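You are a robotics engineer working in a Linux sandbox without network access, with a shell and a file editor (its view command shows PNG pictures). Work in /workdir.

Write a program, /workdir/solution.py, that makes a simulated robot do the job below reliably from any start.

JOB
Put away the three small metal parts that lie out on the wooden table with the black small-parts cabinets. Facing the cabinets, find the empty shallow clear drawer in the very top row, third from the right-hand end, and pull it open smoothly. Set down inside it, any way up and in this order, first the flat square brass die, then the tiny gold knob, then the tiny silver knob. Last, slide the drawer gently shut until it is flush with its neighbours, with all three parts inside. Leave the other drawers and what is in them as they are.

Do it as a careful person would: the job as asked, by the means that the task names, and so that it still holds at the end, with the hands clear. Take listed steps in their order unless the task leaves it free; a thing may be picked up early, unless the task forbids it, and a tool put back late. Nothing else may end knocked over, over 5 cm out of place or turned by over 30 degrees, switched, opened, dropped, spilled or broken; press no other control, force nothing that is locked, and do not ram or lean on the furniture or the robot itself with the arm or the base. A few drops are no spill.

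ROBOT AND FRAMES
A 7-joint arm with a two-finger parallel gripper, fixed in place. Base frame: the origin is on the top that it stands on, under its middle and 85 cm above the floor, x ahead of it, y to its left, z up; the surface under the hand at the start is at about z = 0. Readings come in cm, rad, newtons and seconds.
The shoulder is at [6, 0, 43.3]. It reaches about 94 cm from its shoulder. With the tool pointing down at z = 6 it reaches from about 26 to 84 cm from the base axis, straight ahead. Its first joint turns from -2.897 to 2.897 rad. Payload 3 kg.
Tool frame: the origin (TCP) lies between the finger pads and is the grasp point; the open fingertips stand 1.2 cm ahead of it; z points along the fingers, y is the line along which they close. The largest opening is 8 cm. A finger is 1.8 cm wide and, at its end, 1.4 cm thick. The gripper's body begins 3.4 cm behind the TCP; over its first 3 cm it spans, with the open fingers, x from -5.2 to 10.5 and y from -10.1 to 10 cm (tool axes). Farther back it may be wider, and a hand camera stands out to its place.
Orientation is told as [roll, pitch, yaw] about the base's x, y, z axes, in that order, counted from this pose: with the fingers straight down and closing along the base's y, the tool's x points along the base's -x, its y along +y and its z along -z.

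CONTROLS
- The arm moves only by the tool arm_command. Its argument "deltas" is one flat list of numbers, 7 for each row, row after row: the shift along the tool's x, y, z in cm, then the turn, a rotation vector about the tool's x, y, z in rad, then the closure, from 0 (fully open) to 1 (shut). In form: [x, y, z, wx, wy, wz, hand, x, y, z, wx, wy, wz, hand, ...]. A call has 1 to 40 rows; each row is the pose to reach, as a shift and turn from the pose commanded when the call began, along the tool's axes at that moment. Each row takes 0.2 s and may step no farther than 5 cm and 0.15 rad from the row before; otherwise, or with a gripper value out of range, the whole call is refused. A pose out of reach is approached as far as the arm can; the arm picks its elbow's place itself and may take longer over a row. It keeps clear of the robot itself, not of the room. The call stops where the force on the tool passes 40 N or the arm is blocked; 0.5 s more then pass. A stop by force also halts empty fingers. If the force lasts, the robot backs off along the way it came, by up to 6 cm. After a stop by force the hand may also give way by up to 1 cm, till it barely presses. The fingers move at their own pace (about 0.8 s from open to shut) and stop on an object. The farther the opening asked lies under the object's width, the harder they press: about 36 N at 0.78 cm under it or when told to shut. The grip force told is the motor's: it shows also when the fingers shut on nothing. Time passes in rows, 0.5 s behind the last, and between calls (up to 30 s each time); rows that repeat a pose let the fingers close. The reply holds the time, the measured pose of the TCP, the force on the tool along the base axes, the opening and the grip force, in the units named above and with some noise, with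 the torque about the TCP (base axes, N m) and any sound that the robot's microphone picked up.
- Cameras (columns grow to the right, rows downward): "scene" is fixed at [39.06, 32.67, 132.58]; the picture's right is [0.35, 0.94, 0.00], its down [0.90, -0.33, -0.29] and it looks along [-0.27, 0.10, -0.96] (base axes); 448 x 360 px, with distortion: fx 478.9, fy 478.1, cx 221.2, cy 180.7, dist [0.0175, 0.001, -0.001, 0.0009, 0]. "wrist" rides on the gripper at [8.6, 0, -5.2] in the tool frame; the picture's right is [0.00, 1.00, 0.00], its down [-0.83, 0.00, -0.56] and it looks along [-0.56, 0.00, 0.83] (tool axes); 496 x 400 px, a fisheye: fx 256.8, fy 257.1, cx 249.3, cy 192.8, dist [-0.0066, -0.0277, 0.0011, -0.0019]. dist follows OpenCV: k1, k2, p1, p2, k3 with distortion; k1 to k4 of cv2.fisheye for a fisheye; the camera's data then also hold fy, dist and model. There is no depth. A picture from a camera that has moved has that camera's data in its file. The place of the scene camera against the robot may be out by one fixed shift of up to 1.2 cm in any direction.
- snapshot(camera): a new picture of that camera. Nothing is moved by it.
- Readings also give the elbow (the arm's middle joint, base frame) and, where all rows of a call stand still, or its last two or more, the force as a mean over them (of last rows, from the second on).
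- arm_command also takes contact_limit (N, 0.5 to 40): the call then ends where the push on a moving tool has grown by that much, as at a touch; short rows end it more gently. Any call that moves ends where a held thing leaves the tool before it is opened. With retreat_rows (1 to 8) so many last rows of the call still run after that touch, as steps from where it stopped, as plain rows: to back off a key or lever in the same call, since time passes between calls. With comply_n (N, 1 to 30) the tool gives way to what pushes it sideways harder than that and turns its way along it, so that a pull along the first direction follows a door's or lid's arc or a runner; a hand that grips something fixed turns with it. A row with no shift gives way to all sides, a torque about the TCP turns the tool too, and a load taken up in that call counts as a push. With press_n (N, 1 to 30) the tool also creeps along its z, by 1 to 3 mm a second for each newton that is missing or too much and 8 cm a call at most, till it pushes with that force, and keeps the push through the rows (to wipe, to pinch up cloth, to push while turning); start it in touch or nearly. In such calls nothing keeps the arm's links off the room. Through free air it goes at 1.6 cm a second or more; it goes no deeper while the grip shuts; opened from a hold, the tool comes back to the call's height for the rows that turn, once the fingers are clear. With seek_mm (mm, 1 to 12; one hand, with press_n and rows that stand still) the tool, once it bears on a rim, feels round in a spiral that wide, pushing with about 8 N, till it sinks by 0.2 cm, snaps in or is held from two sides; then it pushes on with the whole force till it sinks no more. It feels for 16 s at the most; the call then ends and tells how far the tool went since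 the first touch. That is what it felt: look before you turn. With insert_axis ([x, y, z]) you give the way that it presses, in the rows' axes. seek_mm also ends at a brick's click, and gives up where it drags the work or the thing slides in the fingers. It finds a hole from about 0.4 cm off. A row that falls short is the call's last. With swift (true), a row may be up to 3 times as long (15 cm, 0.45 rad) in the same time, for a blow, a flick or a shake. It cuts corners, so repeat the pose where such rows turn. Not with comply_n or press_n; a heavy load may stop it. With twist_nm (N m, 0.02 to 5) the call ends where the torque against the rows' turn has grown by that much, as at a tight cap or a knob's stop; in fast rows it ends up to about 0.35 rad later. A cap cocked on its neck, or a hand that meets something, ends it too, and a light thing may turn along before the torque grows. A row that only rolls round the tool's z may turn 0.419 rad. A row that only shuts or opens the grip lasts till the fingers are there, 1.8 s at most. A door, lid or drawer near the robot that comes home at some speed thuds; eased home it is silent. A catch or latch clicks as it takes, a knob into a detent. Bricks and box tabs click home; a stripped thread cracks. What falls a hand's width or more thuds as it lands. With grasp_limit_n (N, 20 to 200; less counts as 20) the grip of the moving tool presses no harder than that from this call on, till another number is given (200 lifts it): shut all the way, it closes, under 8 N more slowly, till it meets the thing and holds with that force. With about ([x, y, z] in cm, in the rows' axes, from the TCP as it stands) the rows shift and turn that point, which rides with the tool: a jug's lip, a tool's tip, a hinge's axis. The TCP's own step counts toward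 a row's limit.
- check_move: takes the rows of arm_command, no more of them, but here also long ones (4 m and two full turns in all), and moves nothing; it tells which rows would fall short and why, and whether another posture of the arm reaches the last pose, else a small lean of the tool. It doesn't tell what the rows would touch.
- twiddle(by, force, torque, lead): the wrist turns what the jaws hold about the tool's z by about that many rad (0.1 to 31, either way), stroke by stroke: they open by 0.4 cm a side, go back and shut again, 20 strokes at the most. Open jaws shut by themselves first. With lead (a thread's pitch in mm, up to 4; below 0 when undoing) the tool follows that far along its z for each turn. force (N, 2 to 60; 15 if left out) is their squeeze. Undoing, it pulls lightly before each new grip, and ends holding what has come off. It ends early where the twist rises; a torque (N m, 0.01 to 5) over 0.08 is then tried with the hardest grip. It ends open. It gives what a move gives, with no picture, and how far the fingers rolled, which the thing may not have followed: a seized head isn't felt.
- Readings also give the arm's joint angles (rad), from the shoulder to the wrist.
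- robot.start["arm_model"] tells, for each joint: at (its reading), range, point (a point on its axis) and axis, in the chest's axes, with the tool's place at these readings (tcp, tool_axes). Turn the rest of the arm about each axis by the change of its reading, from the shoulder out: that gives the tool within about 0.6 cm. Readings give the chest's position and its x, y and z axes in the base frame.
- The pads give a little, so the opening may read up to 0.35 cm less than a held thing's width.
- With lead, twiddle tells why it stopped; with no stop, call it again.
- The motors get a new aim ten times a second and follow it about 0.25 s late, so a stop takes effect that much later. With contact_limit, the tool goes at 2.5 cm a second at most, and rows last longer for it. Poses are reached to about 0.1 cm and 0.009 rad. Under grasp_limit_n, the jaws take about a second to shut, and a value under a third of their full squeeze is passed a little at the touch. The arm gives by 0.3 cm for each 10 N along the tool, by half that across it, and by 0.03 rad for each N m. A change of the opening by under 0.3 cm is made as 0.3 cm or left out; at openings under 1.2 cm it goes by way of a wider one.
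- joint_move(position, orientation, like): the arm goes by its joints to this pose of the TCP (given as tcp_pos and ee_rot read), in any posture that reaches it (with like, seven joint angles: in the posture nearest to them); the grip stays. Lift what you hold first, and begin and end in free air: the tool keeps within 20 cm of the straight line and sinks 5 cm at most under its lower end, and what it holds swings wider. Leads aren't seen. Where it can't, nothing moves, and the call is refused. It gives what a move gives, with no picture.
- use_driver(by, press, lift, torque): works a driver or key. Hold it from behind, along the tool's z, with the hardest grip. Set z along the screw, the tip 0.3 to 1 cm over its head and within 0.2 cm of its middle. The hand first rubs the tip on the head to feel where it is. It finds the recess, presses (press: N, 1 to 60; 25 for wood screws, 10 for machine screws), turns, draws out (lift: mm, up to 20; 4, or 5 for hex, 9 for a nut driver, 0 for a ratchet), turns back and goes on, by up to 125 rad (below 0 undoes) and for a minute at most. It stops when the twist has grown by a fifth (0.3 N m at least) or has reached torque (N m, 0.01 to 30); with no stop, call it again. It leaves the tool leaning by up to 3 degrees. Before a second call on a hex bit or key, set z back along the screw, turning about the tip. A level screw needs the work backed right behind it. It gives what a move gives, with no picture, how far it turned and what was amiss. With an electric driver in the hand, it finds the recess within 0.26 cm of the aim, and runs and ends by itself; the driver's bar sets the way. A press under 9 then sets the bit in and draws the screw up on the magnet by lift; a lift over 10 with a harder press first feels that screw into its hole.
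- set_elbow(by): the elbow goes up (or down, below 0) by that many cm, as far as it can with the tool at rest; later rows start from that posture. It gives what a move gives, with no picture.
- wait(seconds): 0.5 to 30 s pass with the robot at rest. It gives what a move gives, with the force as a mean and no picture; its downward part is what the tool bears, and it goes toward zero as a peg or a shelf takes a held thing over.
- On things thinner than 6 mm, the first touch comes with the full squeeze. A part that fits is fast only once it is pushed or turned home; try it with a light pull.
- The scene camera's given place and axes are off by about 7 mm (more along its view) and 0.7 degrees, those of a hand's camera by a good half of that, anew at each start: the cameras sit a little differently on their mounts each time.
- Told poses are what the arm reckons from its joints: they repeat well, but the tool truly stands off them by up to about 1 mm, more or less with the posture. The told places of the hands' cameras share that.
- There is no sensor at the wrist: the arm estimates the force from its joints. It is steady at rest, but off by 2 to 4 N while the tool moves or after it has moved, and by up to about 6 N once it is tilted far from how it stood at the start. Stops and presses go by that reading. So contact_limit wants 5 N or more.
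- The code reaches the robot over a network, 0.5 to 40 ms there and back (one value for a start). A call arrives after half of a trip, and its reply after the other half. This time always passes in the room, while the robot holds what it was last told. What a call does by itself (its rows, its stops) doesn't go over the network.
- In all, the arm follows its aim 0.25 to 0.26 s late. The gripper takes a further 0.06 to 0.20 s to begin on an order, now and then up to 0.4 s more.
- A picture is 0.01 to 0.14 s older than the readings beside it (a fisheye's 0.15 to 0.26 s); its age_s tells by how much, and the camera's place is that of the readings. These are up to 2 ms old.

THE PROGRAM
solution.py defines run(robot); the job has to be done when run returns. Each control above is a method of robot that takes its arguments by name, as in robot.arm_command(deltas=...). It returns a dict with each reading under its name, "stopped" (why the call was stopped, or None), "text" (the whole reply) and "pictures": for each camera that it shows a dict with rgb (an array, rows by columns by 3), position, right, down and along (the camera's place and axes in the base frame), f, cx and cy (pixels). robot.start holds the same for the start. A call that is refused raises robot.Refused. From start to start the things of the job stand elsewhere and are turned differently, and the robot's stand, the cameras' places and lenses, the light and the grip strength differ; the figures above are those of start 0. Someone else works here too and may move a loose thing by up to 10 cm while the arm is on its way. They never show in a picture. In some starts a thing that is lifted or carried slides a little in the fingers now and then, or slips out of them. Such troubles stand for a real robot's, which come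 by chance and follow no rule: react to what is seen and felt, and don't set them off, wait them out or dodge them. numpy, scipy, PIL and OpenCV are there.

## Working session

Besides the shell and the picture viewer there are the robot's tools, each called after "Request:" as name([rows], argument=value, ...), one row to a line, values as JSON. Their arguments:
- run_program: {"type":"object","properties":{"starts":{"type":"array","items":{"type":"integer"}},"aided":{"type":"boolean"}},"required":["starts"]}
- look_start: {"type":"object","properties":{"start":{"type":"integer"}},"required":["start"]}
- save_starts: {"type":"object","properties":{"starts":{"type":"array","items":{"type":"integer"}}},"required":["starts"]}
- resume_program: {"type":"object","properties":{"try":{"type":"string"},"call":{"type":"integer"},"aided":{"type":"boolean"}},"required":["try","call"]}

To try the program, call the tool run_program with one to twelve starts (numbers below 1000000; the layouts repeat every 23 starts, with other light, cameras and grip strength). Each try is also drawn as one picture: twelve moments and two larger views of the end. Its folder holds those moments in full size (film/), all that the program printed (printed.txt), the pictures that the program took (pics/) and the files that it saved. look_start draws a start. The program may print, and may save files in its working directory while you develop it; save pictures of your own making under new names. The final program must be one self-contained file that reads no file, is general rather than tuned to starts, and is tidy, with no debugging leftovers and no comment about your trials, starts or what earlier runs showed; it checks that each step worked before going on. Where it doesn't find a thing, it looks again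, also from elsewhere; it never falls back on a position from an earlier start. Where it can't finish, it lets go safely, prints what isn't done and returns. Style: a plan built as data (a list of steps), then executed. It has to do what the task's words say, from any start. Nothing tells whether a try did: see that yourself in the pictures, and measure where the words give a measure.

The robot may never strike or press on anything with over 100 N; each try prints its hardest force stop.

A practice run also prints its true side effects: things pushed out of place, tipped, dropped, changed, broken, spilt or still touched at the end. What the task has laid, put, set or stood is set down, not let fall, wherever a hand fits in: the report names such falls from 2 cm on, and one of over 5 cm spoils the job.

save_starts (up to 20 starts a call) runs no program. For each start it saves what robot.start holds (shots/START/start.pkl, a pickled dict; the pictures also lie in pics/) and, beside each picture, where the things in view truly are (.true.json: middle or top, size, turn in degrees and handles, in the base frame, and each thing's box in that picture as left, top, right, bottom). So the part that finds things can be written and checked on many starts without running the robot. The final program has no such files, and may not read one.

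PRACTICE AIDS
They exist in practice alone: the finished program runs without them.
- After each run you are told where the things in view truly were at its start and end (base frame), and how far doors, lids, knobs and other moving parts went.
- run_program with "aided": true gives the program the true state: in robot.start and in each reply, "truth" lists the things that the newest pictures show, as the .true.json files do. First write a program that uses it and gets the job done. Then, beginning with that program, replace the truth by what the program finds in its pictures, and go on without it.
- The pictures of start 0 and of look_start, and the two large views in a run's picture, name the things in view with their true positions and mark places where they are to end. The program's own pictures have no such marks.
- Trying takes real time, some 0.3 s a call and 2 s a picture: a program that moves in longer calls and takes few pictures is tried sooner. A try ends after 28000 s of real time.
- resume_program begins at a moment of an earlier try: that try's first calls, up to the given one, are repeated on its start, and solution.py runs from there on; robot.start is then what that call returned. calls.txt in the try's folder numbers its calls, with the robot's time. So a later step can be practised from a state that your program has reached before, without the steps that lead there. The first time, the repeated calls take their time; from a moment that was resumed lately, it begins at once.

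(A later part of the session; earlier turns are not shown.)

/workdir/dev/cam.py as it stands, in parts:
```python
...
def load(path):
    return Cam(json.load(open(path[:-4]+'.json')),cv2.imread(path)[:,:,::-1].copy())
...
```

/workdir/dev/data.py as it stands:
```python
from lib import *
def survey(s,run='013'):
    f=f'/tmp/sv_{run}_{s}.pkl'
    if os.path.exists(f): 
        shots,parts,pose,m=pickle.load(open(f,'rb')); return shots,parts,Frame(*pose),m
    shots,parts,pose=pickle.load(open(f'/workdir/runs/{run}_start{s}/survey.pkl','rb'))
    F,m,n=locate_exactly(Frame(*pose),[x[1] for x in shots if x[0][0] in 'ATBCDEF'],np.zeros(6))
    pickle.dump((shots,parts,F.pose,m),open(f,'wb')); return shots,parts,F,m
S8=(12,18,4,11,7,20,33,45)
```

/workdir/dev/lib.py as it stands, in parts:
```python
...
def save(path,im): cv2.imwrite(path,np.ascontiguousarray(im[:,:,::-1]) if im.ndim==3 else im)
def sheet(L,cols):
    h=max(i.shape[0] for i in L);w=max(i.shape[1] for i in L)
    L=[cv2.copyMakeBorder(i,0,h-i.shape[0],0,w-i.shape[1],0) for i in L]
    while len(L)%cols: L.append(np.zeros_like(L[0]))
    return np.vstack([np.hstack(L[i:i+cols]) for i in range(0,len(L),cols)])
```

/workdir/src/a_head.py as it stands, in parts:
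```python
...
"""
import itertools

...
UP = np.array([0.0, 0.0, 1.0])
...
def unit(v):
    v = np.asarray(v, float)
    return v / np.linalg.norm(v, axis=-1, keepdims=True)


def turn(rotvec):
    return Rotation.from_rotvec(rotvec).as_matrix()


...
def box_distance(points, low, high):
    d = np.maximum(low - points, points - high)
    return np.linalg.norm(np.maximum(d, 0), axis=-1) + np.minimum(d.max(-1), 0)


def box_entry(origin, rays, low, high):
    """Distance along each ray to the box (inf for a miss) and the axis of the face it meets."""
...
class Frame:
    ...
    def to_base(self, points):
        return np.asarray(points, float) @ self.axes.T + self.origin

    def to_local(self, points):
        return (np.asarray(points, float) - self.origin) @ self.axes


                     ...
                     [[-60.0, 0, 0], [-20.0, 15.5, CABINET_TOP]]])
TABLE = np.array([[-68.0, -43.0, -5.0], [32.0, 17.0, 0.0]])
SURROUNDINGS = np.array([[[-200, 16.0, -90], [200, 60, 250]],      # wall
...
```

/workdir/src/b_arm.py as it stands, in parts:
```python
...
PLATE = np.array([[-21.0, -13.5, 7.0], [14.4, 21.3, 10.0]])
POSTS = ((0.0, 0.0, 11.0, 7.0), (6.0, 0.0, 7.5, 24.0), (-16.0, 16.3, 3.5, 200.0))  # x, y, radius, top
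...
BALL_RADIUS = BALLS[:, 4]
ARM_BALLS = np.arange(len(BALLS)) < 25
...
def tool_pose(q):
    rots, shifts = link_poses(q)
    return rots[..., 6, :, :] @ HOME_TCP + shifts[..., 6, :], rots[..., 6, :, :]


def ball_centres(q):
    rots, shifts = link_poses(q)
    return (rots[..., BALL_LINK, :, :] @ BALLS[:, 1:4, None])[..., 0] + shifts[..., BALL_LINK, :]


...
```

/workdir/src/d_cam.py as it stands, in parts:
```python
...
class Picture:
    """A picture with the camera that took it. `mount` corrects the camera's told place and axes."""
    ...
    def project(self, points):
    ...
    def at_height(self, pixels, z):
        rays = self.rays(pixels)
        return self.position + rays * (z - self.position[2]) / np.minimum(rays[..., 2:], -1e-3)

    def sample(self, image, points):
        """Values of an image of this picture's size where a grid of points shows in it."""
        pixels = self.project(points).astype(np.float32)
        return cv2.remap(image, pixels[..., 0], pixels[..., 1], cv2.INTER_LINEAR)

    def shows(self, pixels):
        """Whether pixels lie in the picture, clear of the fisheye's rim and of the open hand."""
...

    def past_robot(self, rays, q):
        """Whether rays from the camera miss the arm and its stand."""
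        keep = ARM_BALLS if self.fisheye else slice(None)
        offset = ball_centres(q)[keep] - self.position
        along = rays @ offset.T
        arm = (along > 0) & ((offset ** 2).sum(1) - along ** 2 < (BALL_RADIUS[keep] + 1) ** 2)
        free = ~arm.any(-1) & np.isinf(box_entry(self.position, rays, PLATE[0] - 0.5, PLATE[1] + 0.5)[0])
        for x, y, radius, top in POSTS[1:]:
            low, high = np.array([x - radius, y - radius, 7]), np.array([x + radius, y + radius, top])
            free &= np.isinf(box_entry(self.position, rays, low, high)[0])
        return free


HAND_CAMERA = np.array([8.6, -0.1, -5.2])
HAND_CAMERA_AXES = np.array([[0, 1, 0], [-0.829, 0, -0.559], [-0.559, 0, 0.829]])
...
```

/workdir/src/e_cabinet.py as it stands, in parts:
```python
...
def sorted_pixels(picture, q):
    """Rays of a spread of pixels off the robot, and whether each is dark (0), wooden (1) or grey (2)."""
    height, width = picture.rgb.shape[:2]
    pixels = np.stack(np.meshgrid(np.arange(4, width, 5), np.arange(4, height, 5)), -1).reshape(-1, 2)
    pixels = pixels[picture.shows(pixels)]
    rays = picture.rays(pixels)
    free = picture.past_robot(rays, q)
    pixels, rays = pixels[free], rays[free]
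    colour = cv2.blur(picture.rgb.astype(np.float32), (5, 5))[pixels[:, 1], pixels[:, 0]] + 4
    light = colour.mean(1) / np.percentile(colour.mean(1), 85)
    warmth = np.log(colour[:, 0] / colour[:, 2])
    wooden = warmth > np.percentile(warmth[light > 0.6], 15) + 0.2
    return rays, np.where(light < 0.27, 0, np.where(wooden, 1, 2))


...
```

View /tmp/a.png

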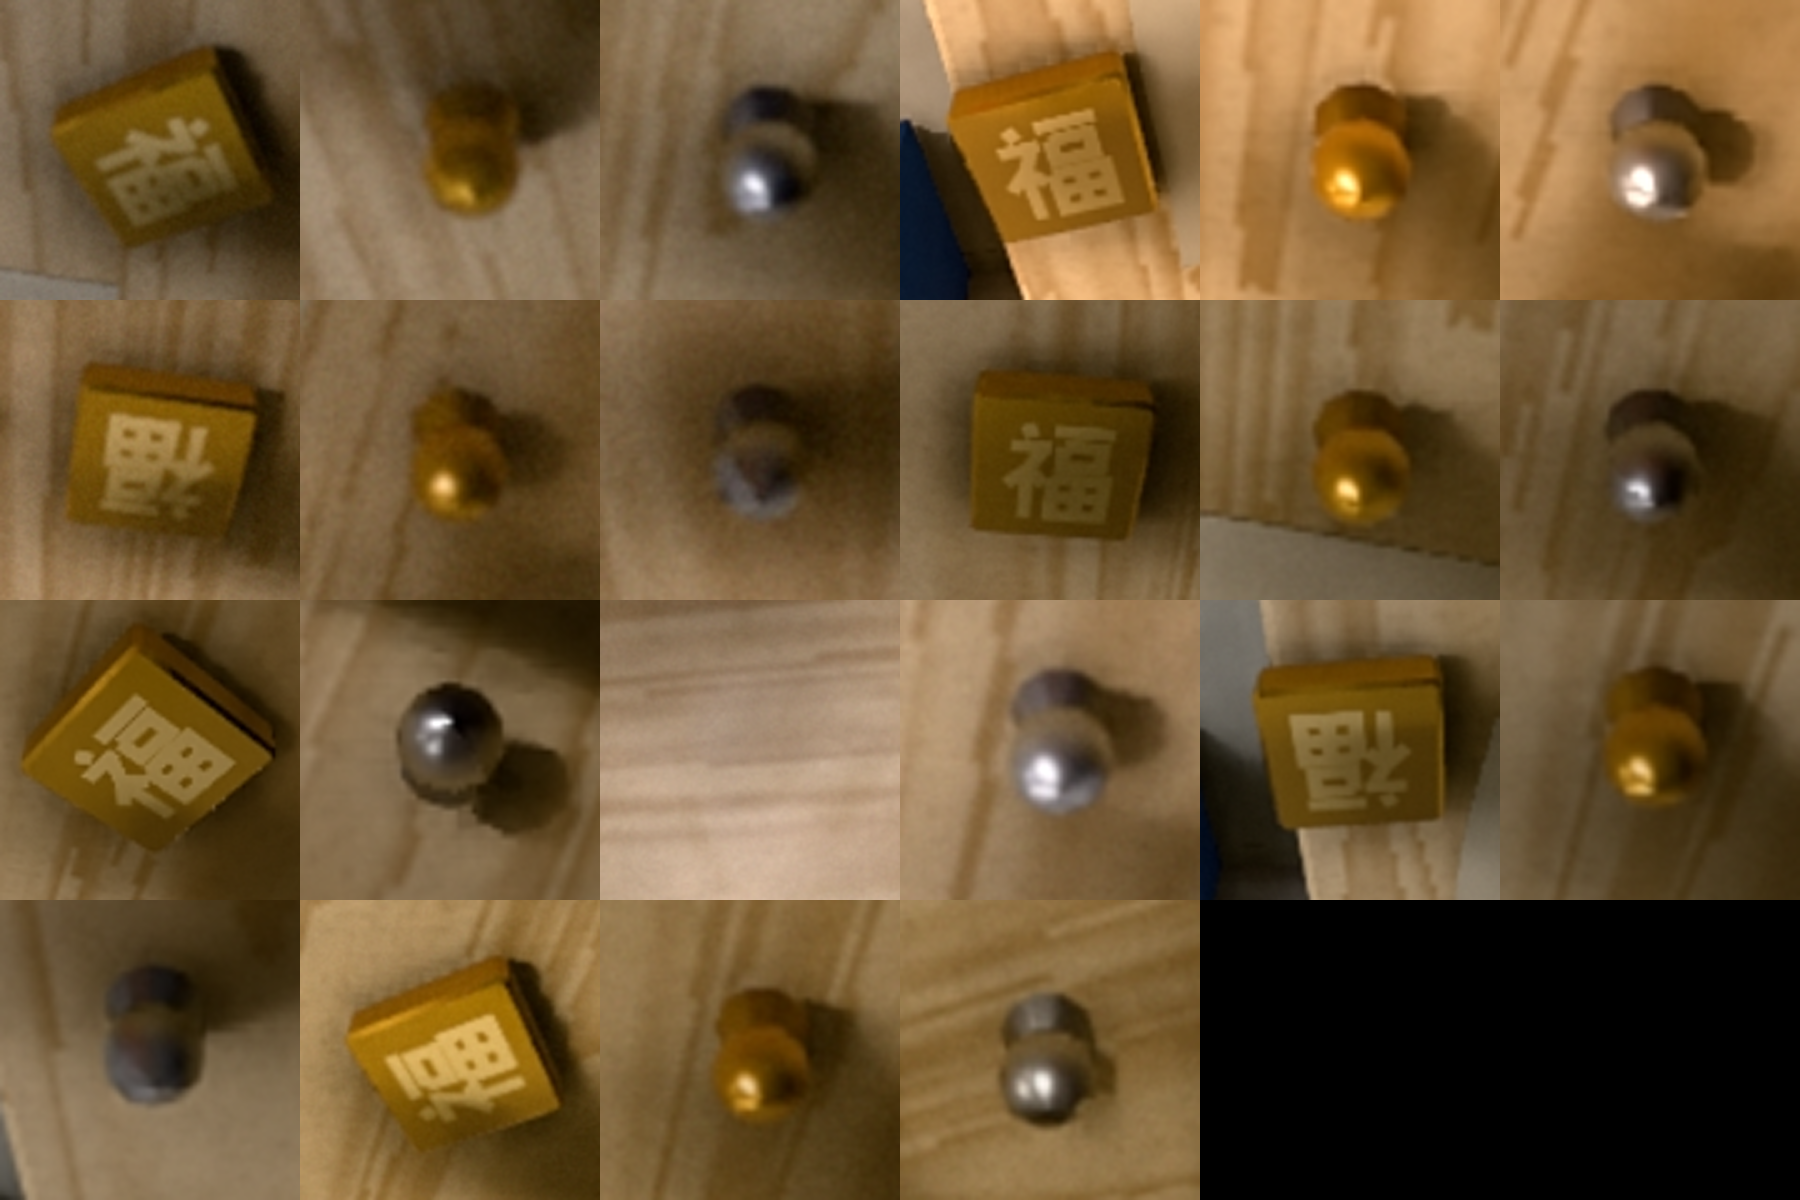

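```bash
cd /workdir && cat > src/f_parts.py <<'E'


# ---------------------------------------------------------------- finding the parts

DIE_HALF, DIE_THICKNESS = 2.0, 1.2
KNOB_RADIUS, BALL_HEIGHT = 0.75, 1.45


def circle(count):
    angles = np.arange(count) * 2 * np.pi / count
    return np.c_[np.cos(angles), np.sin(angles)]


def read_pixels(image, pixels):
    flat = pixels.reshape(-1, pixels.shape[-2], 2).astype(np.float32)
    values = [cv2.remap(image, part[..., 0], part[..., 1], cv2.INTER_LINEAR, borderMode=cv2.BORDER_REPLICATE)
              for part in np.array_split(flat, len(flat) // 30000 + 1)]
    return np.concatenate(values).reshape(pixels.shape[:-1] + image.shape[2:])


class TableView:
    """A hand picture of the table, in terms of how each pixel differs from the wood.

    `looks` holds two channels: yellowness beyond that of equally bright wood, and brightness.
    """

    def __init__(self, picture, q, cabinet):
        self.picture, self.q, self.cabinet = picture, q, cabinet
        rgb = cv2.GaussianBlur(picture.rgb.astype(np.float32), (0, 0), 0.7)
        light = rgb[..., :2].mean(2)
        yellow = (light - rgb[..., 2]) / (light + 12)
        height, width = light.shape
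        pixels = np.stack(np.meshgrid(np.arange(0, width, 3), np.arange(0, height, 3)), -1).reshape(-1, 2)
        pixels = pixels[self.sees(picture.at_height(pixels, 0.0))]
        levels, tints = light[pixels[:, 1], pixels[:, 0]], yellow[pixels[:, 1], pixels[:, 0]]
        self.usable = len(pixels) > 200
        if not self.usable:
            return
        wood = tints > 0.6 * np.percentile(tints, 70)
        groups = np.array_split(np.c_[levels, tints][wood][levels[wood].argsort()], 8)
        curve = np.array([np.median(group, 0) for group in groups])
        tint = np.interp(light, *curve.T)
        self.looks = np.dstack([(yellow - tint) / 0.25, np.log(light + 12) / 0.9]).astype(np.float32)

    def sees(self, points):
        """Whether points on the table are in plain view."""
        local = self.cabinet.to_local(points)
        seen = (box_distance(local[:, :2], TABLE[0, :2], TABLE[1, :2] * (1, 0)) < 0)
        seen &= (np.hypot(*points[:, :2].T) > POSTS[0][2]) & self.picture.shows(self.picture.project(points))
        seen[seen] = self.picture.past_robot(points[seen], self.q)
        return seen

    def standing_out(self, centres, radius, ring):
        """How much a patch at each centre differs from all of a ring around it, and its yellowness."""
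        pixels = self.picture.project(centres)[:, None]
        scale = (self.picture.focal[0] / np.linalg.norm(centres - self.picture.position, axis=1))[:, None, None]
        patch = read_pixels(self.looks, pixels + scale * radius * np.vstack([circle(8), 0.5 * circle(4)]))
        around = read_pixels(cv2.blur(self.looks, (3, 3)), pixels + scale * ring * circle(14))
        contrast = np.linalg.norm(np.median(patch, 1)[:, None] - around, axis=2)
        return np.sort(contrast, 1)[:, 1:4].mean(1), np.median(patch[..., 0], 1)
E
python3 - <<'E'
p='/workdir/src/d_cam.py'; s=open(p).read()
a=s.index("    def past_robot"); b=s.index("HAND_CAMERA =")
s=s[:a]+'''    def past_robot(self, points, q):
        """Whether the lines of sight to points miss the arm and its stand."""
        rays, distance = unit(points - self.position), np.linalg.norm(points - self.position, axis=1)
        keep = ARM_BALLS if self.fisheye else slice(None)
        offset = ball_centres(q)[keep] - self.position
        along = rays @ offset.T
        arm = (along > 0) & ((offset ** 2).sum(1) - along ** 2 < (BALL_RADIUS[keep] + 1) ** 2)
        free = ~(arm & (along < distance[:, None])).any(1)
        posts = [np.array([[x - r, y - r, PLATE[1, 2]], [x + r, y + r, top]]) for x, y, r, top in POSTS[1:]]
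        for box in [PLATE + [[-0.4], [0.4]]] + posts:
            free &= box_entry(self.position, rays, *box)[0] > distance
        return free


'''+s[b:]
open(p,'w').write(s)
p='/workdir/src/e_cabinet.py'; s=open(p).read()
s=s.replace("picture.past_robot(rays, q)","picture.past_robot(picture.position + 500 * rays, q)")
open(p,'w').write(s)
E
cat > /tmp/t8.py <<'E'
import sys,time; sys.path.insert(0,'/workdir/dev')
from data import *
L=[]
for s in S8:
    shots,parts,F,m=survey(s)
    for tag,sh,q in shots:
        if tag[0] not in 'EFL': continue
        v=TableView(Picture(sh,m),q,F)
        im=np.clip(128+v.looks[...,0]*100,0,255).astype(np.uint8); im=np.dstack([im]*3)
        if s in (4,7,20,33): L+= [im]
save('/tmp/a.png',sheet(L,3))
E
python3 /tmp/t8.py
```

```text
(no output)
```

View /tmp/a.png

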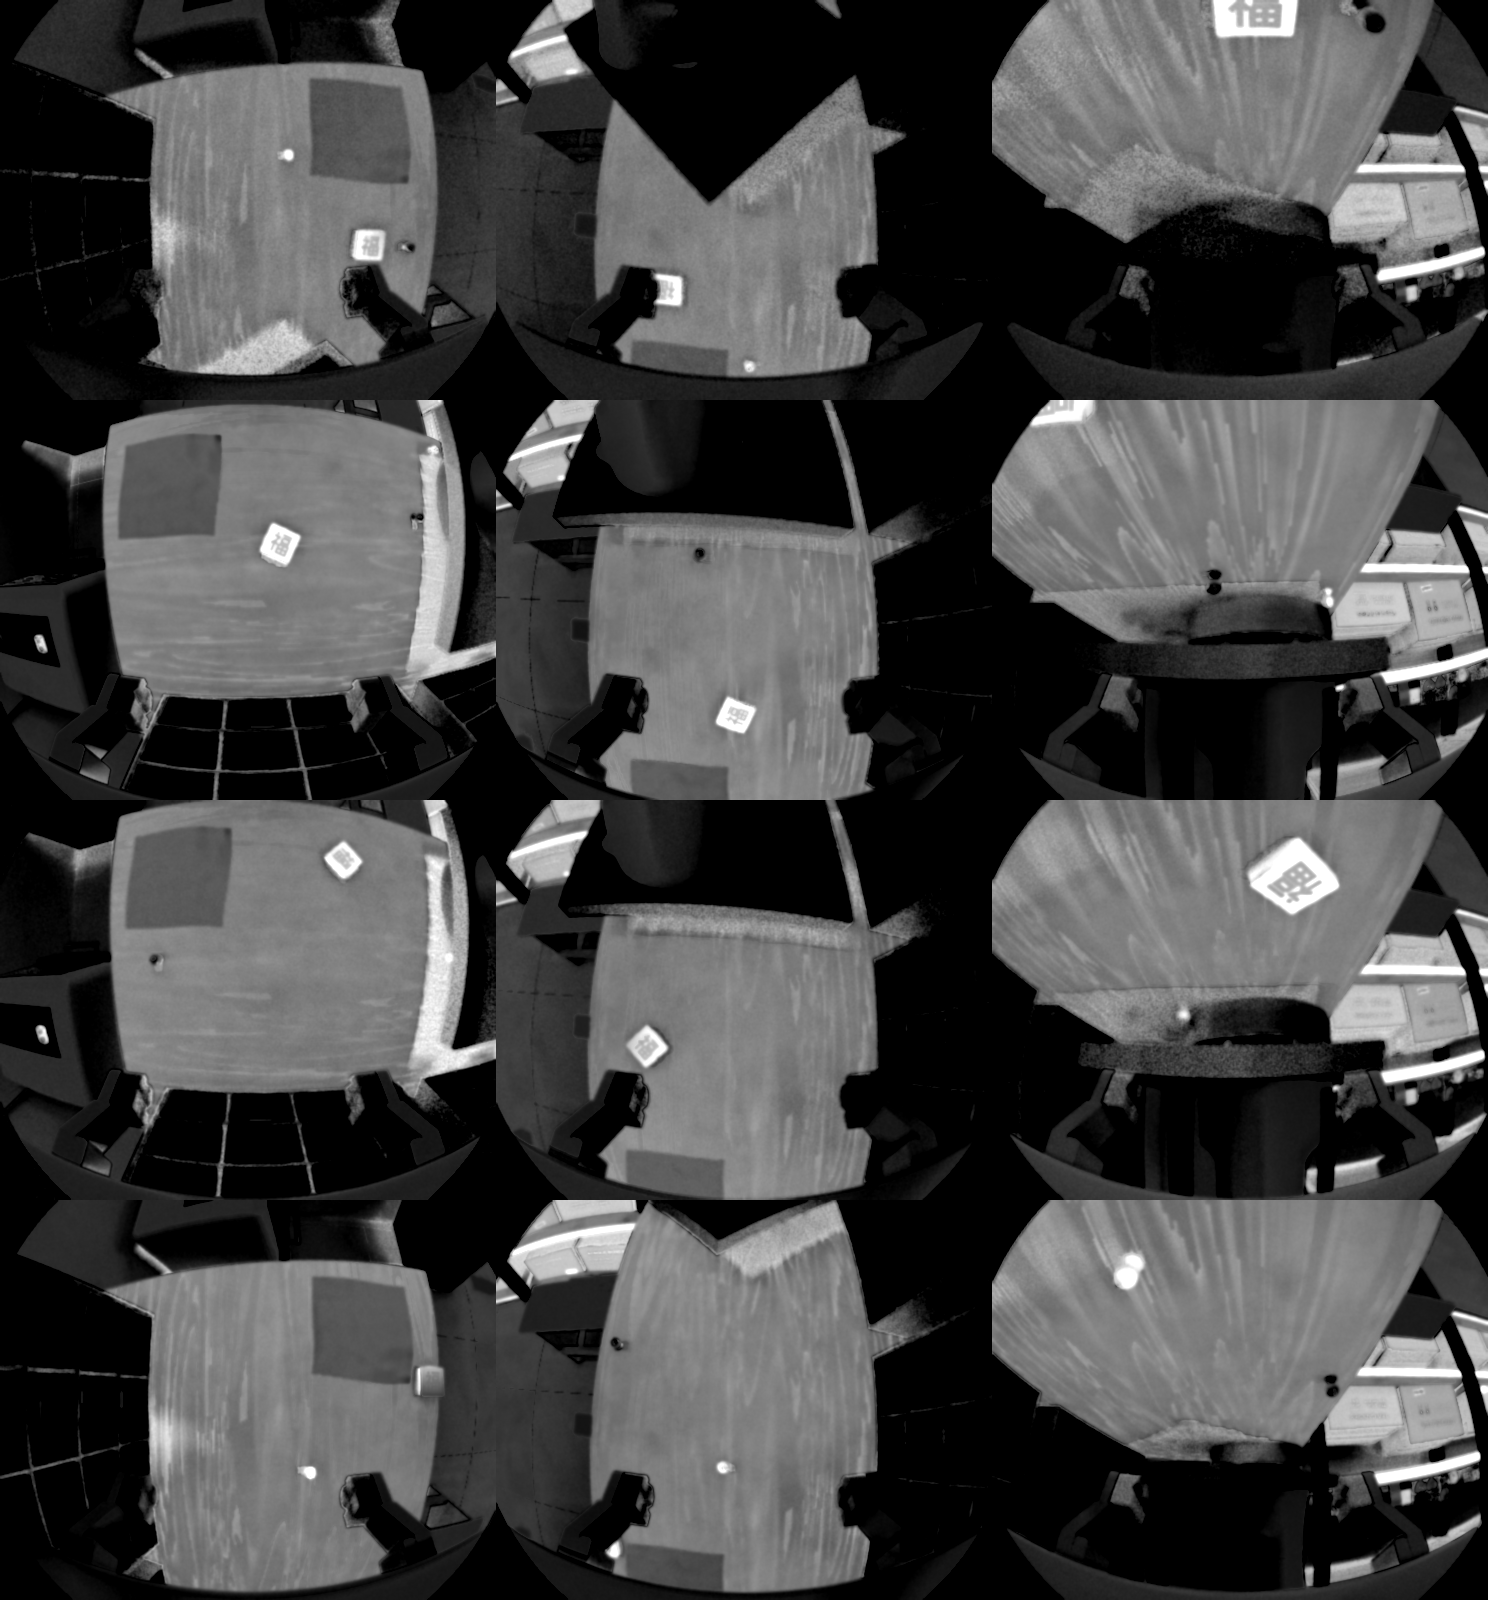

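```bash
cd /workdir && cat >> src/f_parts.py <<'E'


def sightings(views, kind, count=4):
    """The likeliest places of a part on the table, as (strength, point), over all views that show them."""
    height, radius, ring, step = (1.0, 1.6, 3.9, 0.5) if kind == "die" else (BALL_HEIGHT, 0.5, 1.9, 0.3)
    xs, ys = np.arange(TABLE[0, 0], TABLE[1, 0], step), np.arange(TABLE[0, 1], -1, step)
    grid = views[0].cabinet.to_base(np.stack(np.meshgrid(xs, ys, [height]), -1).reshape(-1, 3))
    total, weight = np.zeros((2, len(grid)))
    for view in views:
        distance = np.linalg.norm(grid - view.picture.position, axis=1)
        seen = distance < 60
        seen[seen] = view.sees(grid[seen])
        if not seen.any():
            continue
        score = np.full(len(grid), -1.0)
        score[seen] = view.standing_out(grid[seen], kind, radius, ring)
        score = ndimage.maximum_filter(score.reshape(len(ys), -1), 3).ravel()
        share = seen * np.minimum(1, (35 / distance) ** 2)
        total += share * np.clip(score, 0, 1.2)
        weight += share
    strength = (total / (weight + 0.3)).reshape(len(ys), -1)
    strength = ndimage.uniform_filter(strength, 3)
    peaks = np.flatnonzero(strength == ndimage.maximum_filter(strength, int(4 / step)))
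    peaks = peaks[np.argsort(-strength.flat[peaks])[:count]]
    return [(strength.flat[i], grid[i]) for i in peaks]
E
python3 - <<'E'
p='/workdir/src/f_parts.py'; s=open(p).read()
a=s.index("    def standing_out"); b=s.index("def sightings")
s=s[:a]+'''    def standing_out(self, centres, kind, radius, ring):
        """How much a patch at each centre differs, as that part would, from nearly all of a ring around it."""
        pixels = self.picture.project(centres)[:, None]
        scale = (self.picture.focal[0] / np.linalg.norm(centres - self.picture.position, axis=1))[:, None, None]
        outline = circle(12)
        if kind == "die":
            rim, outer = (self.picture.project(centres[:, None] + np.c_[r * outline, np.zeros(12)])
                          for r in (radius, ring))
        else:
            rim, outer = pixels + scale * radius * np.vstack([circle(8), 0.5 * circle(4)]), pixels + scale * ring * outline
        patch = np.median(read_pixels(self.looks, rim), 1)
        yellow, light = np.moveaxis(patch[:, None] - read_pixels(cv2.blur(self.looks, (3, 3)), outer), -1, 0)
        if kind == "silver":
            contrast = np.maximum(-yellow, 0) + 0.5 * abs(light) * (patch[:, :1] < -0.15)
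        else:
            contrast = np.maximum(yellow, 0) + 0.5 * abs(light) * (patch[:, :1] > 0.15)
        return np.sort(contrast, 1)[:, 1:4].mean(1)


'''+s[b:]
open(p,'w').write(s)
E
cat > /tmp/t9.py <<'E'
import sys,time; sys.path.insert(0,'/workdir/dev')
from data import *
PT=pickle.load(open('dev/parts.pkl','rb')); PT[20].append(('lid knob',[8.4,10.0,1.1],0))
for s in S8:
    shots,parts,F,m=survey(s)
    V=[TableView(Picture(sh,m),q,F) for tag,sh,q in shots if tag[0] in sys.argv[1]]
    t=time.time(); o=f'{s:2d} '
    for kind in('die','gold','silver'):
        o+=' |'+kind[0]
        for st,p in sightings(V,kind,3):
            d=[np.linalg.norm(p[:2]-c[:2]) for n,c,y in PT[s%23]]; i=np.argmin(d)
            o+=f' {st:.2f}'+(f'[{i} {d[i]:.1f}]' if d[i]<3 else '(%d,%d)'%tuple(F.to_local(p)[:2]))
    print(o,round(time.time()-t,1))
E
OMP_NUM_THREADS=1 python3 /tmp/t9.py DEF; OMP_NUM_THREADS=1 python3 /tmp/t9.py DEFL
```

```text
12  |d 1.09[0 0.1] 0.30(6,-2) 0.23(-20,-23) |g 1.02[1 0.8] 0.86[0 1.6] 0.74[0 2.2] |s 1.01[2 0.4] 0.89(31,-21) 0.62(30,-39) 0.3
18  |d 0.88[0 1.1] 0.39(-32,-2) 0.39(31,-37) |g 0.99[1 0.2] 0.70[0 2.6] 0.51[0 1.8] |s 0.88[2 0.2] 0.85(27,-42) 0.75(31,-21) 0.3
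 4  |d 0.35(-27,-3) 0.27(-17,-42) 0.26[0 2.1] |g 0.92[1 0.2] 0.92[1 0.3] 0.44[0 2.3] |s 0.89(31,-21) 0.69[2 0.6] 0.57(30,-40) 0.3
11  |d 0.97[0 0.6] 0.27(-28,-7) 0.27(-32,-3) |g 1.03[1 0.1] 0.66[0 2.4] 0.46(31,-1) |s 0.89[2 0.5] 0.88(31,-20) 0.34(14,-37) 0.3
 7  |d 1.09[0 0.6] 0.51(-28,-2) 0.51(-32,-2) |g 0.86[0 1.6] 0.71[0 1.9] 0.46[1 0.7] |s 0.98[2 0.2] 0.89(31,-21) 0.65(27,-42) 0.3
20  |d 0.89[0 0.3] 0.65(-18,-36) 0.53(-30,-2) |g 0.81[0 2.2] 0.61[0 2.0] 0.42(-17,-37) |s 0.84(31,-20) 0.65[1 0.3] 0.56(30,-39) 0.3
33  |d 0.40[0 0.9] 0.27(5,-2) 0.23(-28,-22) |g 1.09[1 0.3] 0.85[0 2.7] 0.49(-35,-42) |s 0.89(31,-20) 0.86[2 0.5] 0.71(-41,-42) 0.3
45  |d 1.03[0 0.2] 0.40(-22,-36) 0.35(-35,-2) |g 1.04[1 0.3] 0.65[0 1.9] 0.47(31,-2) |s 0.91[2 0.4] 0.75(31,-21) 0.33(14,-37) 0.3
12  |d 1.09[0 0.1] 0.30(6,-2) 0.28(-39,-39) |g 1.08[1 0.6] 0.86[0 1.6] 0.74[0 2.2] |s 1.05[2 0.3] 0.89(31,-21) 0.65(2,-42) 0.4
18  |d 0.88[0 1.1] 0.39(-32,-2) 0.39(31,-37) |g 0.99[1 0.2] 0.70[0 2.6] 0.51[0 1.8] |s 0.88[2 0.2] 0.85(27,-42) 0.75(31,-21) 0.3
 4  |d 0.54[0 1.0] 0.26[0 2.1] 0.25(6,-3) |g 0.92[1 0.2] 0.92[1 0.3] 0.75[0 1.7] |s 0.90[2 0.3] 0.89(31,-21) 0.57(30,-40) 0.4
11  |d 1.03[0 0.6] 0.26(-40,-2) 0.25(30,-28) |g 1.03[1 0.1] 0.79[0 1.6] 0.62[0 2.5] |s 0.99[2 0.2] 0.88(31,-20) 0.79(-32,-42) 0.4
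 7  |d 1.09[0 0.6] 0.41[1 1.2] 0.39(-46,-2) |g 0.86[0 1.6] 0.70[0 1.9] 0.58[1 0.4] |s 1.04[2 0.2] 0.89(31,-21) 0.80(-34,-21) 0.4
20  |d 0.99[0 0.3] 0.43(-17,-35) 0.35(-40,-2) |g 0.92[2 0.8] 0.92[2 0.3] 0.92[2 0.2] |s 0.84(31,-20) 0.69(-35,-22) 0.65[1 0.3] 0.4
33  |d 0.40[0 0.9] 0.27(5,-2) 0.23(28,-33) |g 1.11[1 0.3] 0.85[0 2.7] 0.54(-9,-42) |s 1.01[2 0.5] 0.89(31,-20) 0.70(1,-42) 0.4
45  |d 1.08[0 0.2] 0.34(-36,-2) 0.22(3,-2) |g 1.04[1 0.4] 0.78[0 1.9] 0.47(31,-2) |s 0.97[2 0.4] 0.85(-27,-42) 0.75(31,-21) 0.4
```

```bash
cd /workdir && cat > /tmp/t10.py <<'E'
import sys,time; sys.path.insert(0,'/workdir/dev')
from data import *
L=[]
for s,tg in ((11,'E'),(33,'F'),(20,'E'),(4,'E')):
    shots,parts,F,m=survey(s)
    sh=[x for x in shots if x[0][0]==tg][0]; p=Picture(sh[1],m)
    xs=np.arange(-40,40,.1); ys=np.arange(5,-50,-.1)
    im=p.sample(p.rgb,F.to_base(np.stack(np.meshgrid(xs,ys,[0]),-1)[:,:,0])).copy()
    for x in range(-40,41,10): cv2.line(im,(int((x+40)*10),0),(int((x+40)*10),550),(255,0,0),1); cv2.putText(im,str(x),(int((x+40)*10)+2,12),0,.45,(255,255,0))
    for y in range(-40,1,10): cv2.line(im,(0,int((5-y)*10)),(800,int((5-y)*10)),(255,0,0),1); cv2.putText(im,str(y),(2,int((5-y)*10)-2),0,.45,(255,255,0))
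    L.append(im)
save('/tmp/a.png',sheet(L,2))
E
python3 /tmp/t10.py
```

```text
(no output)
```

View /tmp/a.png

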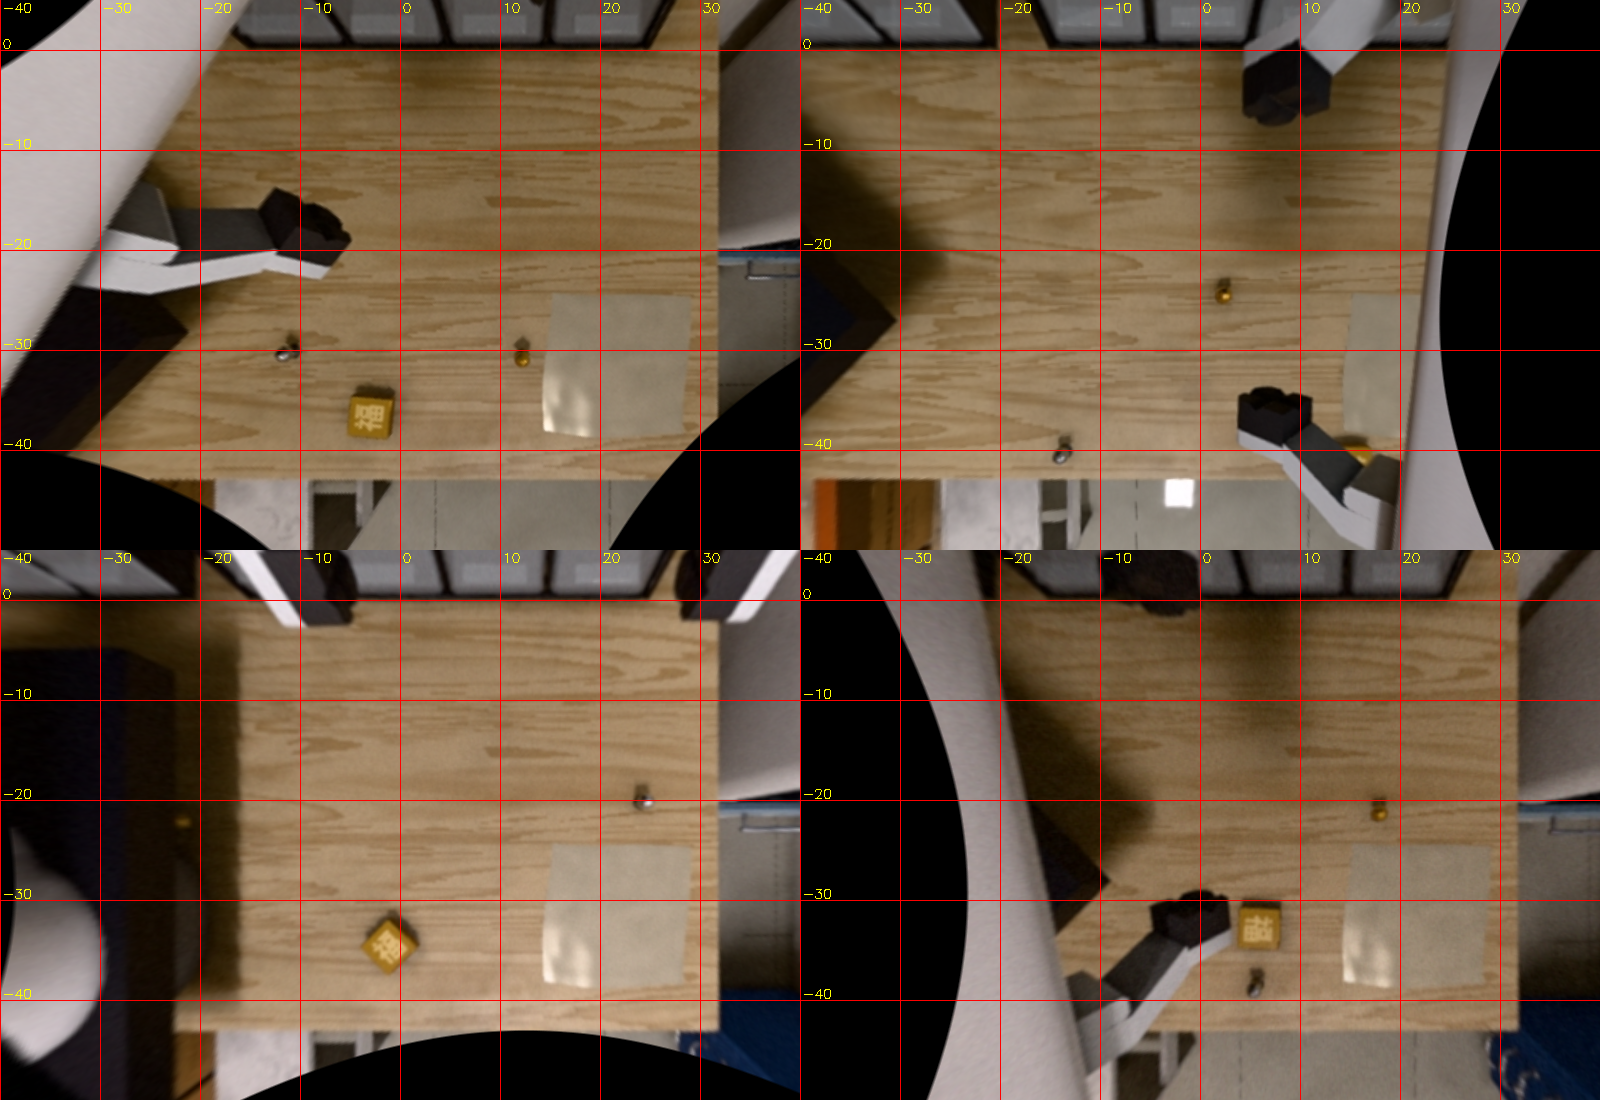

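```bash
cd /workdir && sed -i 's/\[32.0, 17.0, 0.0\]/[31.8, 17.0, 0.0]/' src/a_head.py && cat > src/f_parts.py <<'E'


# ---------------------------------------------------------------- finding the parts

DIE_HALF, DIE_THICKNESS = 2.0, 1.2
KNOB_RADIUS, BALL_HEIGHT = 0.75, 1.45
YELLOWNESS = {"die": 1, "gold": 1, "silver": -1}

# `centre` is the middle of the die or of a knob's ball. `angle` is the turn of the die, the
# direction of a lying knob's foot, or None for a standing knob.
Part = collections.namedtuple("Part", "kind centre angle score")


def circle(count):
    angles = np.arange(count) * 2 * np.pi / count
    return np.c_[np.cos(angles), np.sin(angles)]


def disc(centre, normal, radius):
    first = unit(np.cross(normal, (0.3, 0.5, 0.1)))
    return centre + radius * circle(20) @ np.array([first, np.cross(normal, first)])


def solids(part, eye):
    """Point sets whose outlines together make the outline of the part as seen from `eye`."""
    if part.kind == "die":
        corners = np.array(list(itertools.product((-1, 1), repeat=3))) * (DIE_HALF, DIE_HALF, DIE_THICKNESS / 2)
        return [part.centre + corners @ turn(np.radians(part.angle) * UP).T]
    foot = -UP if part.angle is None else turn(np.radians(part.angle) * UP)[:, 0]
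    return [disc(part.centre, unit(part.centre - eye), KNOB_RADIUS),
            np.vstack([disc(part.centre + depth * foot, foot, radius) for depth, radius in ((1.45, 0.7), (1.2, 0.66))])]


def read_pixels(image, pixels):
    flat = pixels.reshape(-1, pixels.shape[-2], 2).astype(np.float32)
    values = [cv2.remap(image, part[..., 0], part[..., 1], cv2.INTER_LINEAR, borderMode=cv2.BORDER_REPLICATE)
              for part in np.array_split(flat, len(flat) // 30000 + 1)]
    return np.concatenate(values).reshape(pixels.shape[:-1] + image.shape[2:])


class TableView:
    """A hand picture of the table, in terms of how each pixel differs from the wood.

    `looks` holds two channels: yellowness beyond that of equally bright wood, and brightness.
    """

    def __init__(self, picture, q, cabinet):
        self.picture, self.q, self.cabinet = picture, q, cabinet
        rgb = cv2.GaussianBlur(picture.rgb.astype(np.float32), (0, 0), 0.7)
        light = rgb[..., :2].mean(2)
        yellow = (light - rgb[..., 2]) / (light + 12)
        pixels = np.indices(light.shape[::-1]).transpose(2, 1, 0)
        on_table = self.on_table(picture.at_height(pixels, 0.0))
        self.table = on_table.astype(np.float32)
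        pixels = pixels[::3, ::3][on_table[::3, ::3]]
        x, y = pixels[self.sees(picture.at_height(pixels, 0.0))].T
        tint = np.median(yellow)
        if len(x) > 200:
            wood = np.c_[light[y, x], yellow[y, x]][yellow[y, x] > 0.6 * np.percentile(yellow[y, x], 70)]
            curve = [np.median(group, 0) for group in np.array_split(wood[wood[:, 0].argsort()], 8)]
            tint = np.interp(light, *np.transpose(curve))
        self.looks = np.dstack([(yellow - tint) / 0.25, np.log(light + 12) / 0.9]).astype(np.float32)

    def on_table(self, points):
        inside = box_distance(self.cabinet.to_local(points)[..., :2], TABLE[0, :2], TABLE[1, :2] * (1, 0)) < -0.3
        return inside & (np.hypot(points[..., 0], points[..., 1]) > POSTS[0][2])

    def sees(self, points):
        """Whether points are in plain view, with the table behind them."""
        eye = self.picture.position
        behind = eye + (points - eye) * eye[2] / (eye[2] - points[:, 2:])
        seen = self.on_table(behind) & self.picture.shows(self.picture.project(points))
        seen[seen] = self.picture.past_robot(points[seen], self.q)
        return seen

    def standing_out(self, kind, centres):
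        """How much a patch at each centre differs, as that part would, from nearly all of a ring around it."""
        if kind == "die":
            inner, outer = (self.picture.project(centres[:, None] + np.c_[r * circle(12), np.zeros(12)])
                            for r in (1.6, 3.9))
        else:
            pixels = self.picture.project(centres)[:, None]
            scale = self.picture.focal[0] / np.linalg.norm(centres - self.picture.position, axis=1)[:, None, None]
            inner = pixels + scale * np.vstack([0.5 * circle(8), 0.25 * circle(4)])
            outer = pixels + scale * 1.9 * circle(12)
        patch = np.median(read_pixels(self.looks, inner), 1)[:, None]
        yellow, light = np.moveaxis(patch - read_pixels(cv2.blur(self.looks, (3, 3)), outer), -1, 0)
        sign = YELLOWNESS[kind]
        contrast = np.maximum(sign * yellow, 0) + 0.5 * abs(light) * (sign * patch[..., 0] > 0.15)
        best = np.median(contrast, 1, keepdims=True)
        contrast = np.where(read_pixels(self.table, outer) > 0.5, contrast, np.maximum(best, contrast))
        return np.sort(contrast, 1)[:, 1:4].mean(1)

    def matched(self, part, reach):
        """The part shifted by up to `reach` to where its outline has the most contrast."""
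        picture = self.picture
        scale = picture.focal[0] / np.linalg.norm(part.centre - picture.position)
        hulls = [cv2.convexHull(picture.project(solid).astype(np.float32))[:, 0]
                 for solid in solids(part, picture.position)]
        inner, outer = [], []
        for hull in hulls:
            loop = np.vstack([hull, hull[:1]])
            run = np.r_[0, np.linalg.norm(np.diff(loop, axis=0), axis=1).cumsum()]
            marks = np.linspace(0, run[-1], 36 if part.kind == "die" else 24, endpoint=False)
            before, after = (np.transpose([np.interp((marks + d) % run[-1], run, side) for side in loop.T])
                             for d in (-0.5, 0.5))
            outward = unit(after - before) @ [[0, -1], [1, 0]] * (1.2 + 0.05 * scale)
            for point, step in zip((before + after) / 2, outward):
                if all(cv2.pointPolygonTest(other, (point + step).tolist(), True) < -1 for other in hulls):
                    inner.append(point - step)
                    outer.append(point + step)
        offsets = np.linspace(-reach, reach, 25) * scale
        shifts = np.stack(np.meshgrid(offsets, offsets), -1).reshape(-1, 1, 2)
        step = read_pixels(self.looks, inner + shifts) - read_pixels(self.looks, outer + shifts)
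        yellow = YELLOWNESS[part.kind] * step[..., 0]
        score = np.tanh(np.maximum(yellow, -0.3 * yellow) + 0.8 * abs(step[..., 1])).mean(1)
        pixel = picture.project(part.centre) + shifts[score.argmax(), 0]
        return part._replace(centre=picture.at_height(pixel, part.centre[2]), score=score.max())

    def fit(self, kind, near):
        """The exact pose of a part that shows near a point."""
        pixel = self.picture.project(near)
        if kind == "die":
            guesses = [(DIE_THICKNESS / 2, angle) for angle in range(0, 90, 6)]
        else:
            guesses = [(BALL_HEIGHT, None)] + [(KNOB_RADIUS, angle) for angle in range(0, 360, 20)]
        fits = [self.matched(Part(kind, self.picture.at_height(pixel, z), angle, 0), 1.5) for z, angle in guesses]
        best = max(fits, key=lambda part: part.score * (1.08 if part.angle is None else 1))
        angles = [None] if best.angle is None else best.angle + np.arange(-5, 6) * (1 if kind == "die" else 3)
        return max((self.matched(best._replace(angle=angle), 0.25) for angle in angles), key=lambda part: part.score)


def sightings(views, kind):
    """The likeliest places of a part on the table, as (strength, point), over all views that show them."""
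    height, step = (1.0, 0.5) if kind == "die" else (BALL_HEIGHT, 0.3)
    xs, ys = np.arange(TABLE[0, 0], TABLE[1, 0], step), np.arange(TABLE[0, 1], -1, step)
    grid = views[0].cabinet.to_base(np.stack(np.meshgrid(xs, ys, [height]), -1).reshape(-1, 3))
    total, weight = np.zeros((2, len(grid)))
    for view in views:
        distance = np.linalg.norm(grid - view.picture.position, axis=1)
        seen = distance < 60
        seen[seen] = view.sees(grid[seen])
        if seen.any():
            score = np.zeros(len(grid))
            score[seen] = view.standing_out(kind, grid[seen])
            share = seen * np.minimum(2, (35 / distance) ** 2)
            total += share * np.minimum(ndimage.maximum_filter(score.reshape(len(ys), -1), 3).ravel(), 1.5)
            weight += share
    strength = ndimage.uniform_filter((total / (weight + 0.3)).reshape(len(ys), -1), 3).ravel()
    found = []
    for _ in range(5):
        best = strength.argmax()
        found.append((strength[best], grid[best]))
        strength = strength * (np.linalg.norm(grid - grid[best], axis=1) > 2.5)
    return found
E
sed -i 's/^import itertools/import collections\nimport itertools/' src/a_head.py
OMP_NUM_THREADS=1 python3 <(sed 's/sightings(V,kind,3)/sightings(V,kind)[:4]/' /tmp/t9.py) DEF
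cat > /tmp/t11.py <<'E'
import sys,time; sys.path.insert(0,'/workdir/dev')
from data import *
for s in S8:
    shots,parts,F,m=survey(s)
    for tag,sh,q in shots:
        if tag[0]!='P': continue
        v=TableView(Picture(sh,m),q,F); tcp,R=tool_pose(q); c0=tcp+7*R[:,2]
        t=min(parts,key=lambda t:np.linalg.norm(np.array(t['centre'])-c0)); t0=time.time()
        o=f"{s} {t['name'][:3]} "
        for kind in('die','gold','silver'):
            L=[x for x in sightings([v],kind) if np.linalg.norm(x[1]-t['centre'])<3]
            if not L: o+=' | -'; continue
            p=v.fit(kind,L[0][1]); e=(p.centre-t['centre'])
            o+=f" | {kind[0]} {L[0][0]:.2f} {p.score:.2f} {(e*[1,1,0])@R[:,:2]} {p.angle if kind!='die' else (p.angle-t['yaw']+45)%90-45}"
        print(o,round(time.time()-t0,1))
E
OMP_NUM_THREADS=1 python3 /tmp/t11.py
```

```text
12  |d 1.36[0 0.5] 0.43[0 2.0] 0.37[0 2.3] 0.33[0 2.6] |g 1.28[1 0.6] 0.88[0 1.6] 0.78[0 1.8] 0.69[0 2.3] |s 1.02[2 0.4] 0.46[1 1.9] 0.43(30,-41) 0.38(-17,-40) 0.3
18  |d 0.95[0 0.1] 0.52(-12,-35) 0.50(-31,-2) 0.49[0 2.5] |g 1.08[1 0.2] 0.70[0 2.6] 0.66[0 2.0] 0.40[0 1.7] |s 0.88[2 0.2] 0.50(14,-36) 0.42[0 0.2] 0.36(21,-37) 0.3
 4  |d 0.45(-28,-1) 0.37(-18,-41) 0.32(-27,-3) 0.29(-16,-40) |g 1.06[1 0.2] 0.44[0 2.1] 0.43[0 2.3] 0.40(-18,-41) |s 0.69[2 0.6] 0.44(30,-41) 0.44(7,-29) 0.40[0 1.3] 0.3
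11  |d 1.06[0 0.6] 0.45(-40,-1) 0.37[0 2.1] 0.29[0 2.1] |g 1.29[1 0.2] 0.67[0 2.4] 0.57[0 1.7] 0.41[0 2.4] |s 0.92[2 0.2] 0.34(14,-37) 0.30(0,-36) 0.29(0,-33) 0.3
 7  |d 1.35[0 0.1] 0.72(-31,-2) 0.69(-28,-2) 0.67[1 1.7] |g 0.86[0 1.6] 0.72[0 1.9] 0.67[0 2.3] 0.58[1 0.4] |s 0.98[2 0.2] 0.53[1 1.1] 0.46(30,-41) 0.33[1 2.6] 0.3
20  |d 0.96[0 0.5] 0.90(-27,-2) 0.87(-30,-2) 0.80(-18,-37) |g 0.80[0 2.2] 0.61[0 2.0] 0.43(-17,-37) 0.39[0 1.9] |s 0.66[1 0.3] 0.43[0 2.4] 0.43(1,-32) 0.37(-20,-40) 0.3
33  |d 0.40[0 0.9] 0.27(5,-2) 0.26(29,-33) 0.23(-28,-22) |g 1.30[1 0.3] 0.90[0 2.7] 0.43[0 1.6] 0.27(12,-37) |s 0.86[2 0.5] 0.43(30,-41) 0.38[0 2.7] 0.30(15,-38) 0.3
45  |d 1.23[0 0.2] 0.59(-38,-2) 0.58(-41,-3) 0.56(-35,-2) |g 1.15[1 0.4] 0.66[0 1.9] 0.61[0 2.0] 0.57[0 1.7] |s 0.91[2 0.4] 0.33(14,-37) 0.33(-23,-40) 0.22(-3,-22) 0.3
12 bra  | d 1.30 0.74 [-0.03  0.33] -1.0 | g 1.12 0.51 [ 0.66 -1.29] None | s 0.36 0.39 [-0.81  0.39] 28 0.2
12 lid  | d 0.06 0.23 [-1.   -1.72] 1.0 | g 1.30 0.80 [-0.05  0.31] None | s 0.23 0.36 [0.52 0.4 ] 249 0.2
12 lid  | - | - | s 1.01 0.69 [-0.06  0.25] None 0.1
18 bra  | d 1.07 0.73 [0.01 0.16] -1.0 | g 0.92 0.61 [ 1.02 -1.69] 303 | - 0.1
18 lid  | - | g 1.20 0.81 [-0.06  0.09] None | s 0.22 0.50 [-0.05  0.08] None 0.1
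18 lid  | - | g 0.41 0.43 [-0.04  0.07] None | s 0.90 0.64 [-0.07  0.06] None 0.1
4 bra  | d 1.12 0.73 [-0.07  0.11] 1.0 | g 1.02 0.54 [1.3  1.69] 54 | s 0.18 0.35 [ 0.83 -2.42] None 0.2
4 lid  | - | g 1.08 0.76 [-0.13  0.06] None | s 0.22 0.44 [-0.1   0.07] None 0.1
4 lid  | - | - | s 1.10 0.65 [-0.12  0.03] None 0.1
11 bra  | d 0.97 0.73 [-0.17  0.1 ] 2.0 | g 0.68 0.50 [ 1.28 -1.13] None | s 0.31 0.37 [-0.03 -0.73] 309 0.2
11 lid  | - | g 1.28 0.80 [-0.2   0.08] None | s 0.30 0.48 [-0.2   0.09] None 0.1
11 lid  | - | g 0.49 0.41 [-0.11 -0.08] None | s 0.78 0.57 [ 0.26 -0.05] 57 0.1
7 bra  | d 1.18 0.65 [ 0.15 -0.08] -1.0 | g 0.93 0.52 [ 0.33 -1.75] None | - 0.1
7 lid  | - | - | s 1.22 0.67 [ 0.05 -0.14] None 0.1
20 bra  | - | - | - 0.1
20 lid  | - | g 0.30 0.43 [0.15 0.1 ] None | s 1.05 0.69 [0.11 0.06] None 0.1
33 bra  | d 1.30 0.86 [0.18 0.04] 0.0 | g 1.21 0.55 [1.55 1.23] None | s 0.25 0.62 [ 0.34 -0.68] 49 0.2
33 lid  | - | g 1.30 0.77 [0.16 0.01] None | s 0.27 0.40 [0.1  0.85] -9 0.2
33 lid  | - | - | s 1.18 0.75 [ 0.22 -0.01] None 0.1
45 bra  | d 1.21 0.65 [-0.24  0.17] -1.0 | g 1.02 0.60 [ 1.03 -0.94] 329 | s 0.38 0.33 [-0.95 -0.71] None 0.2
45 lid  | - | g 1.04 0.72 [-0.13  0.1 ] None | s 0.28 0.43 [-0.1   0.11] None 0.1
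45 lid  | - | - | s 1.03 0.66 [-0.16 -0.12] None 0.1
```

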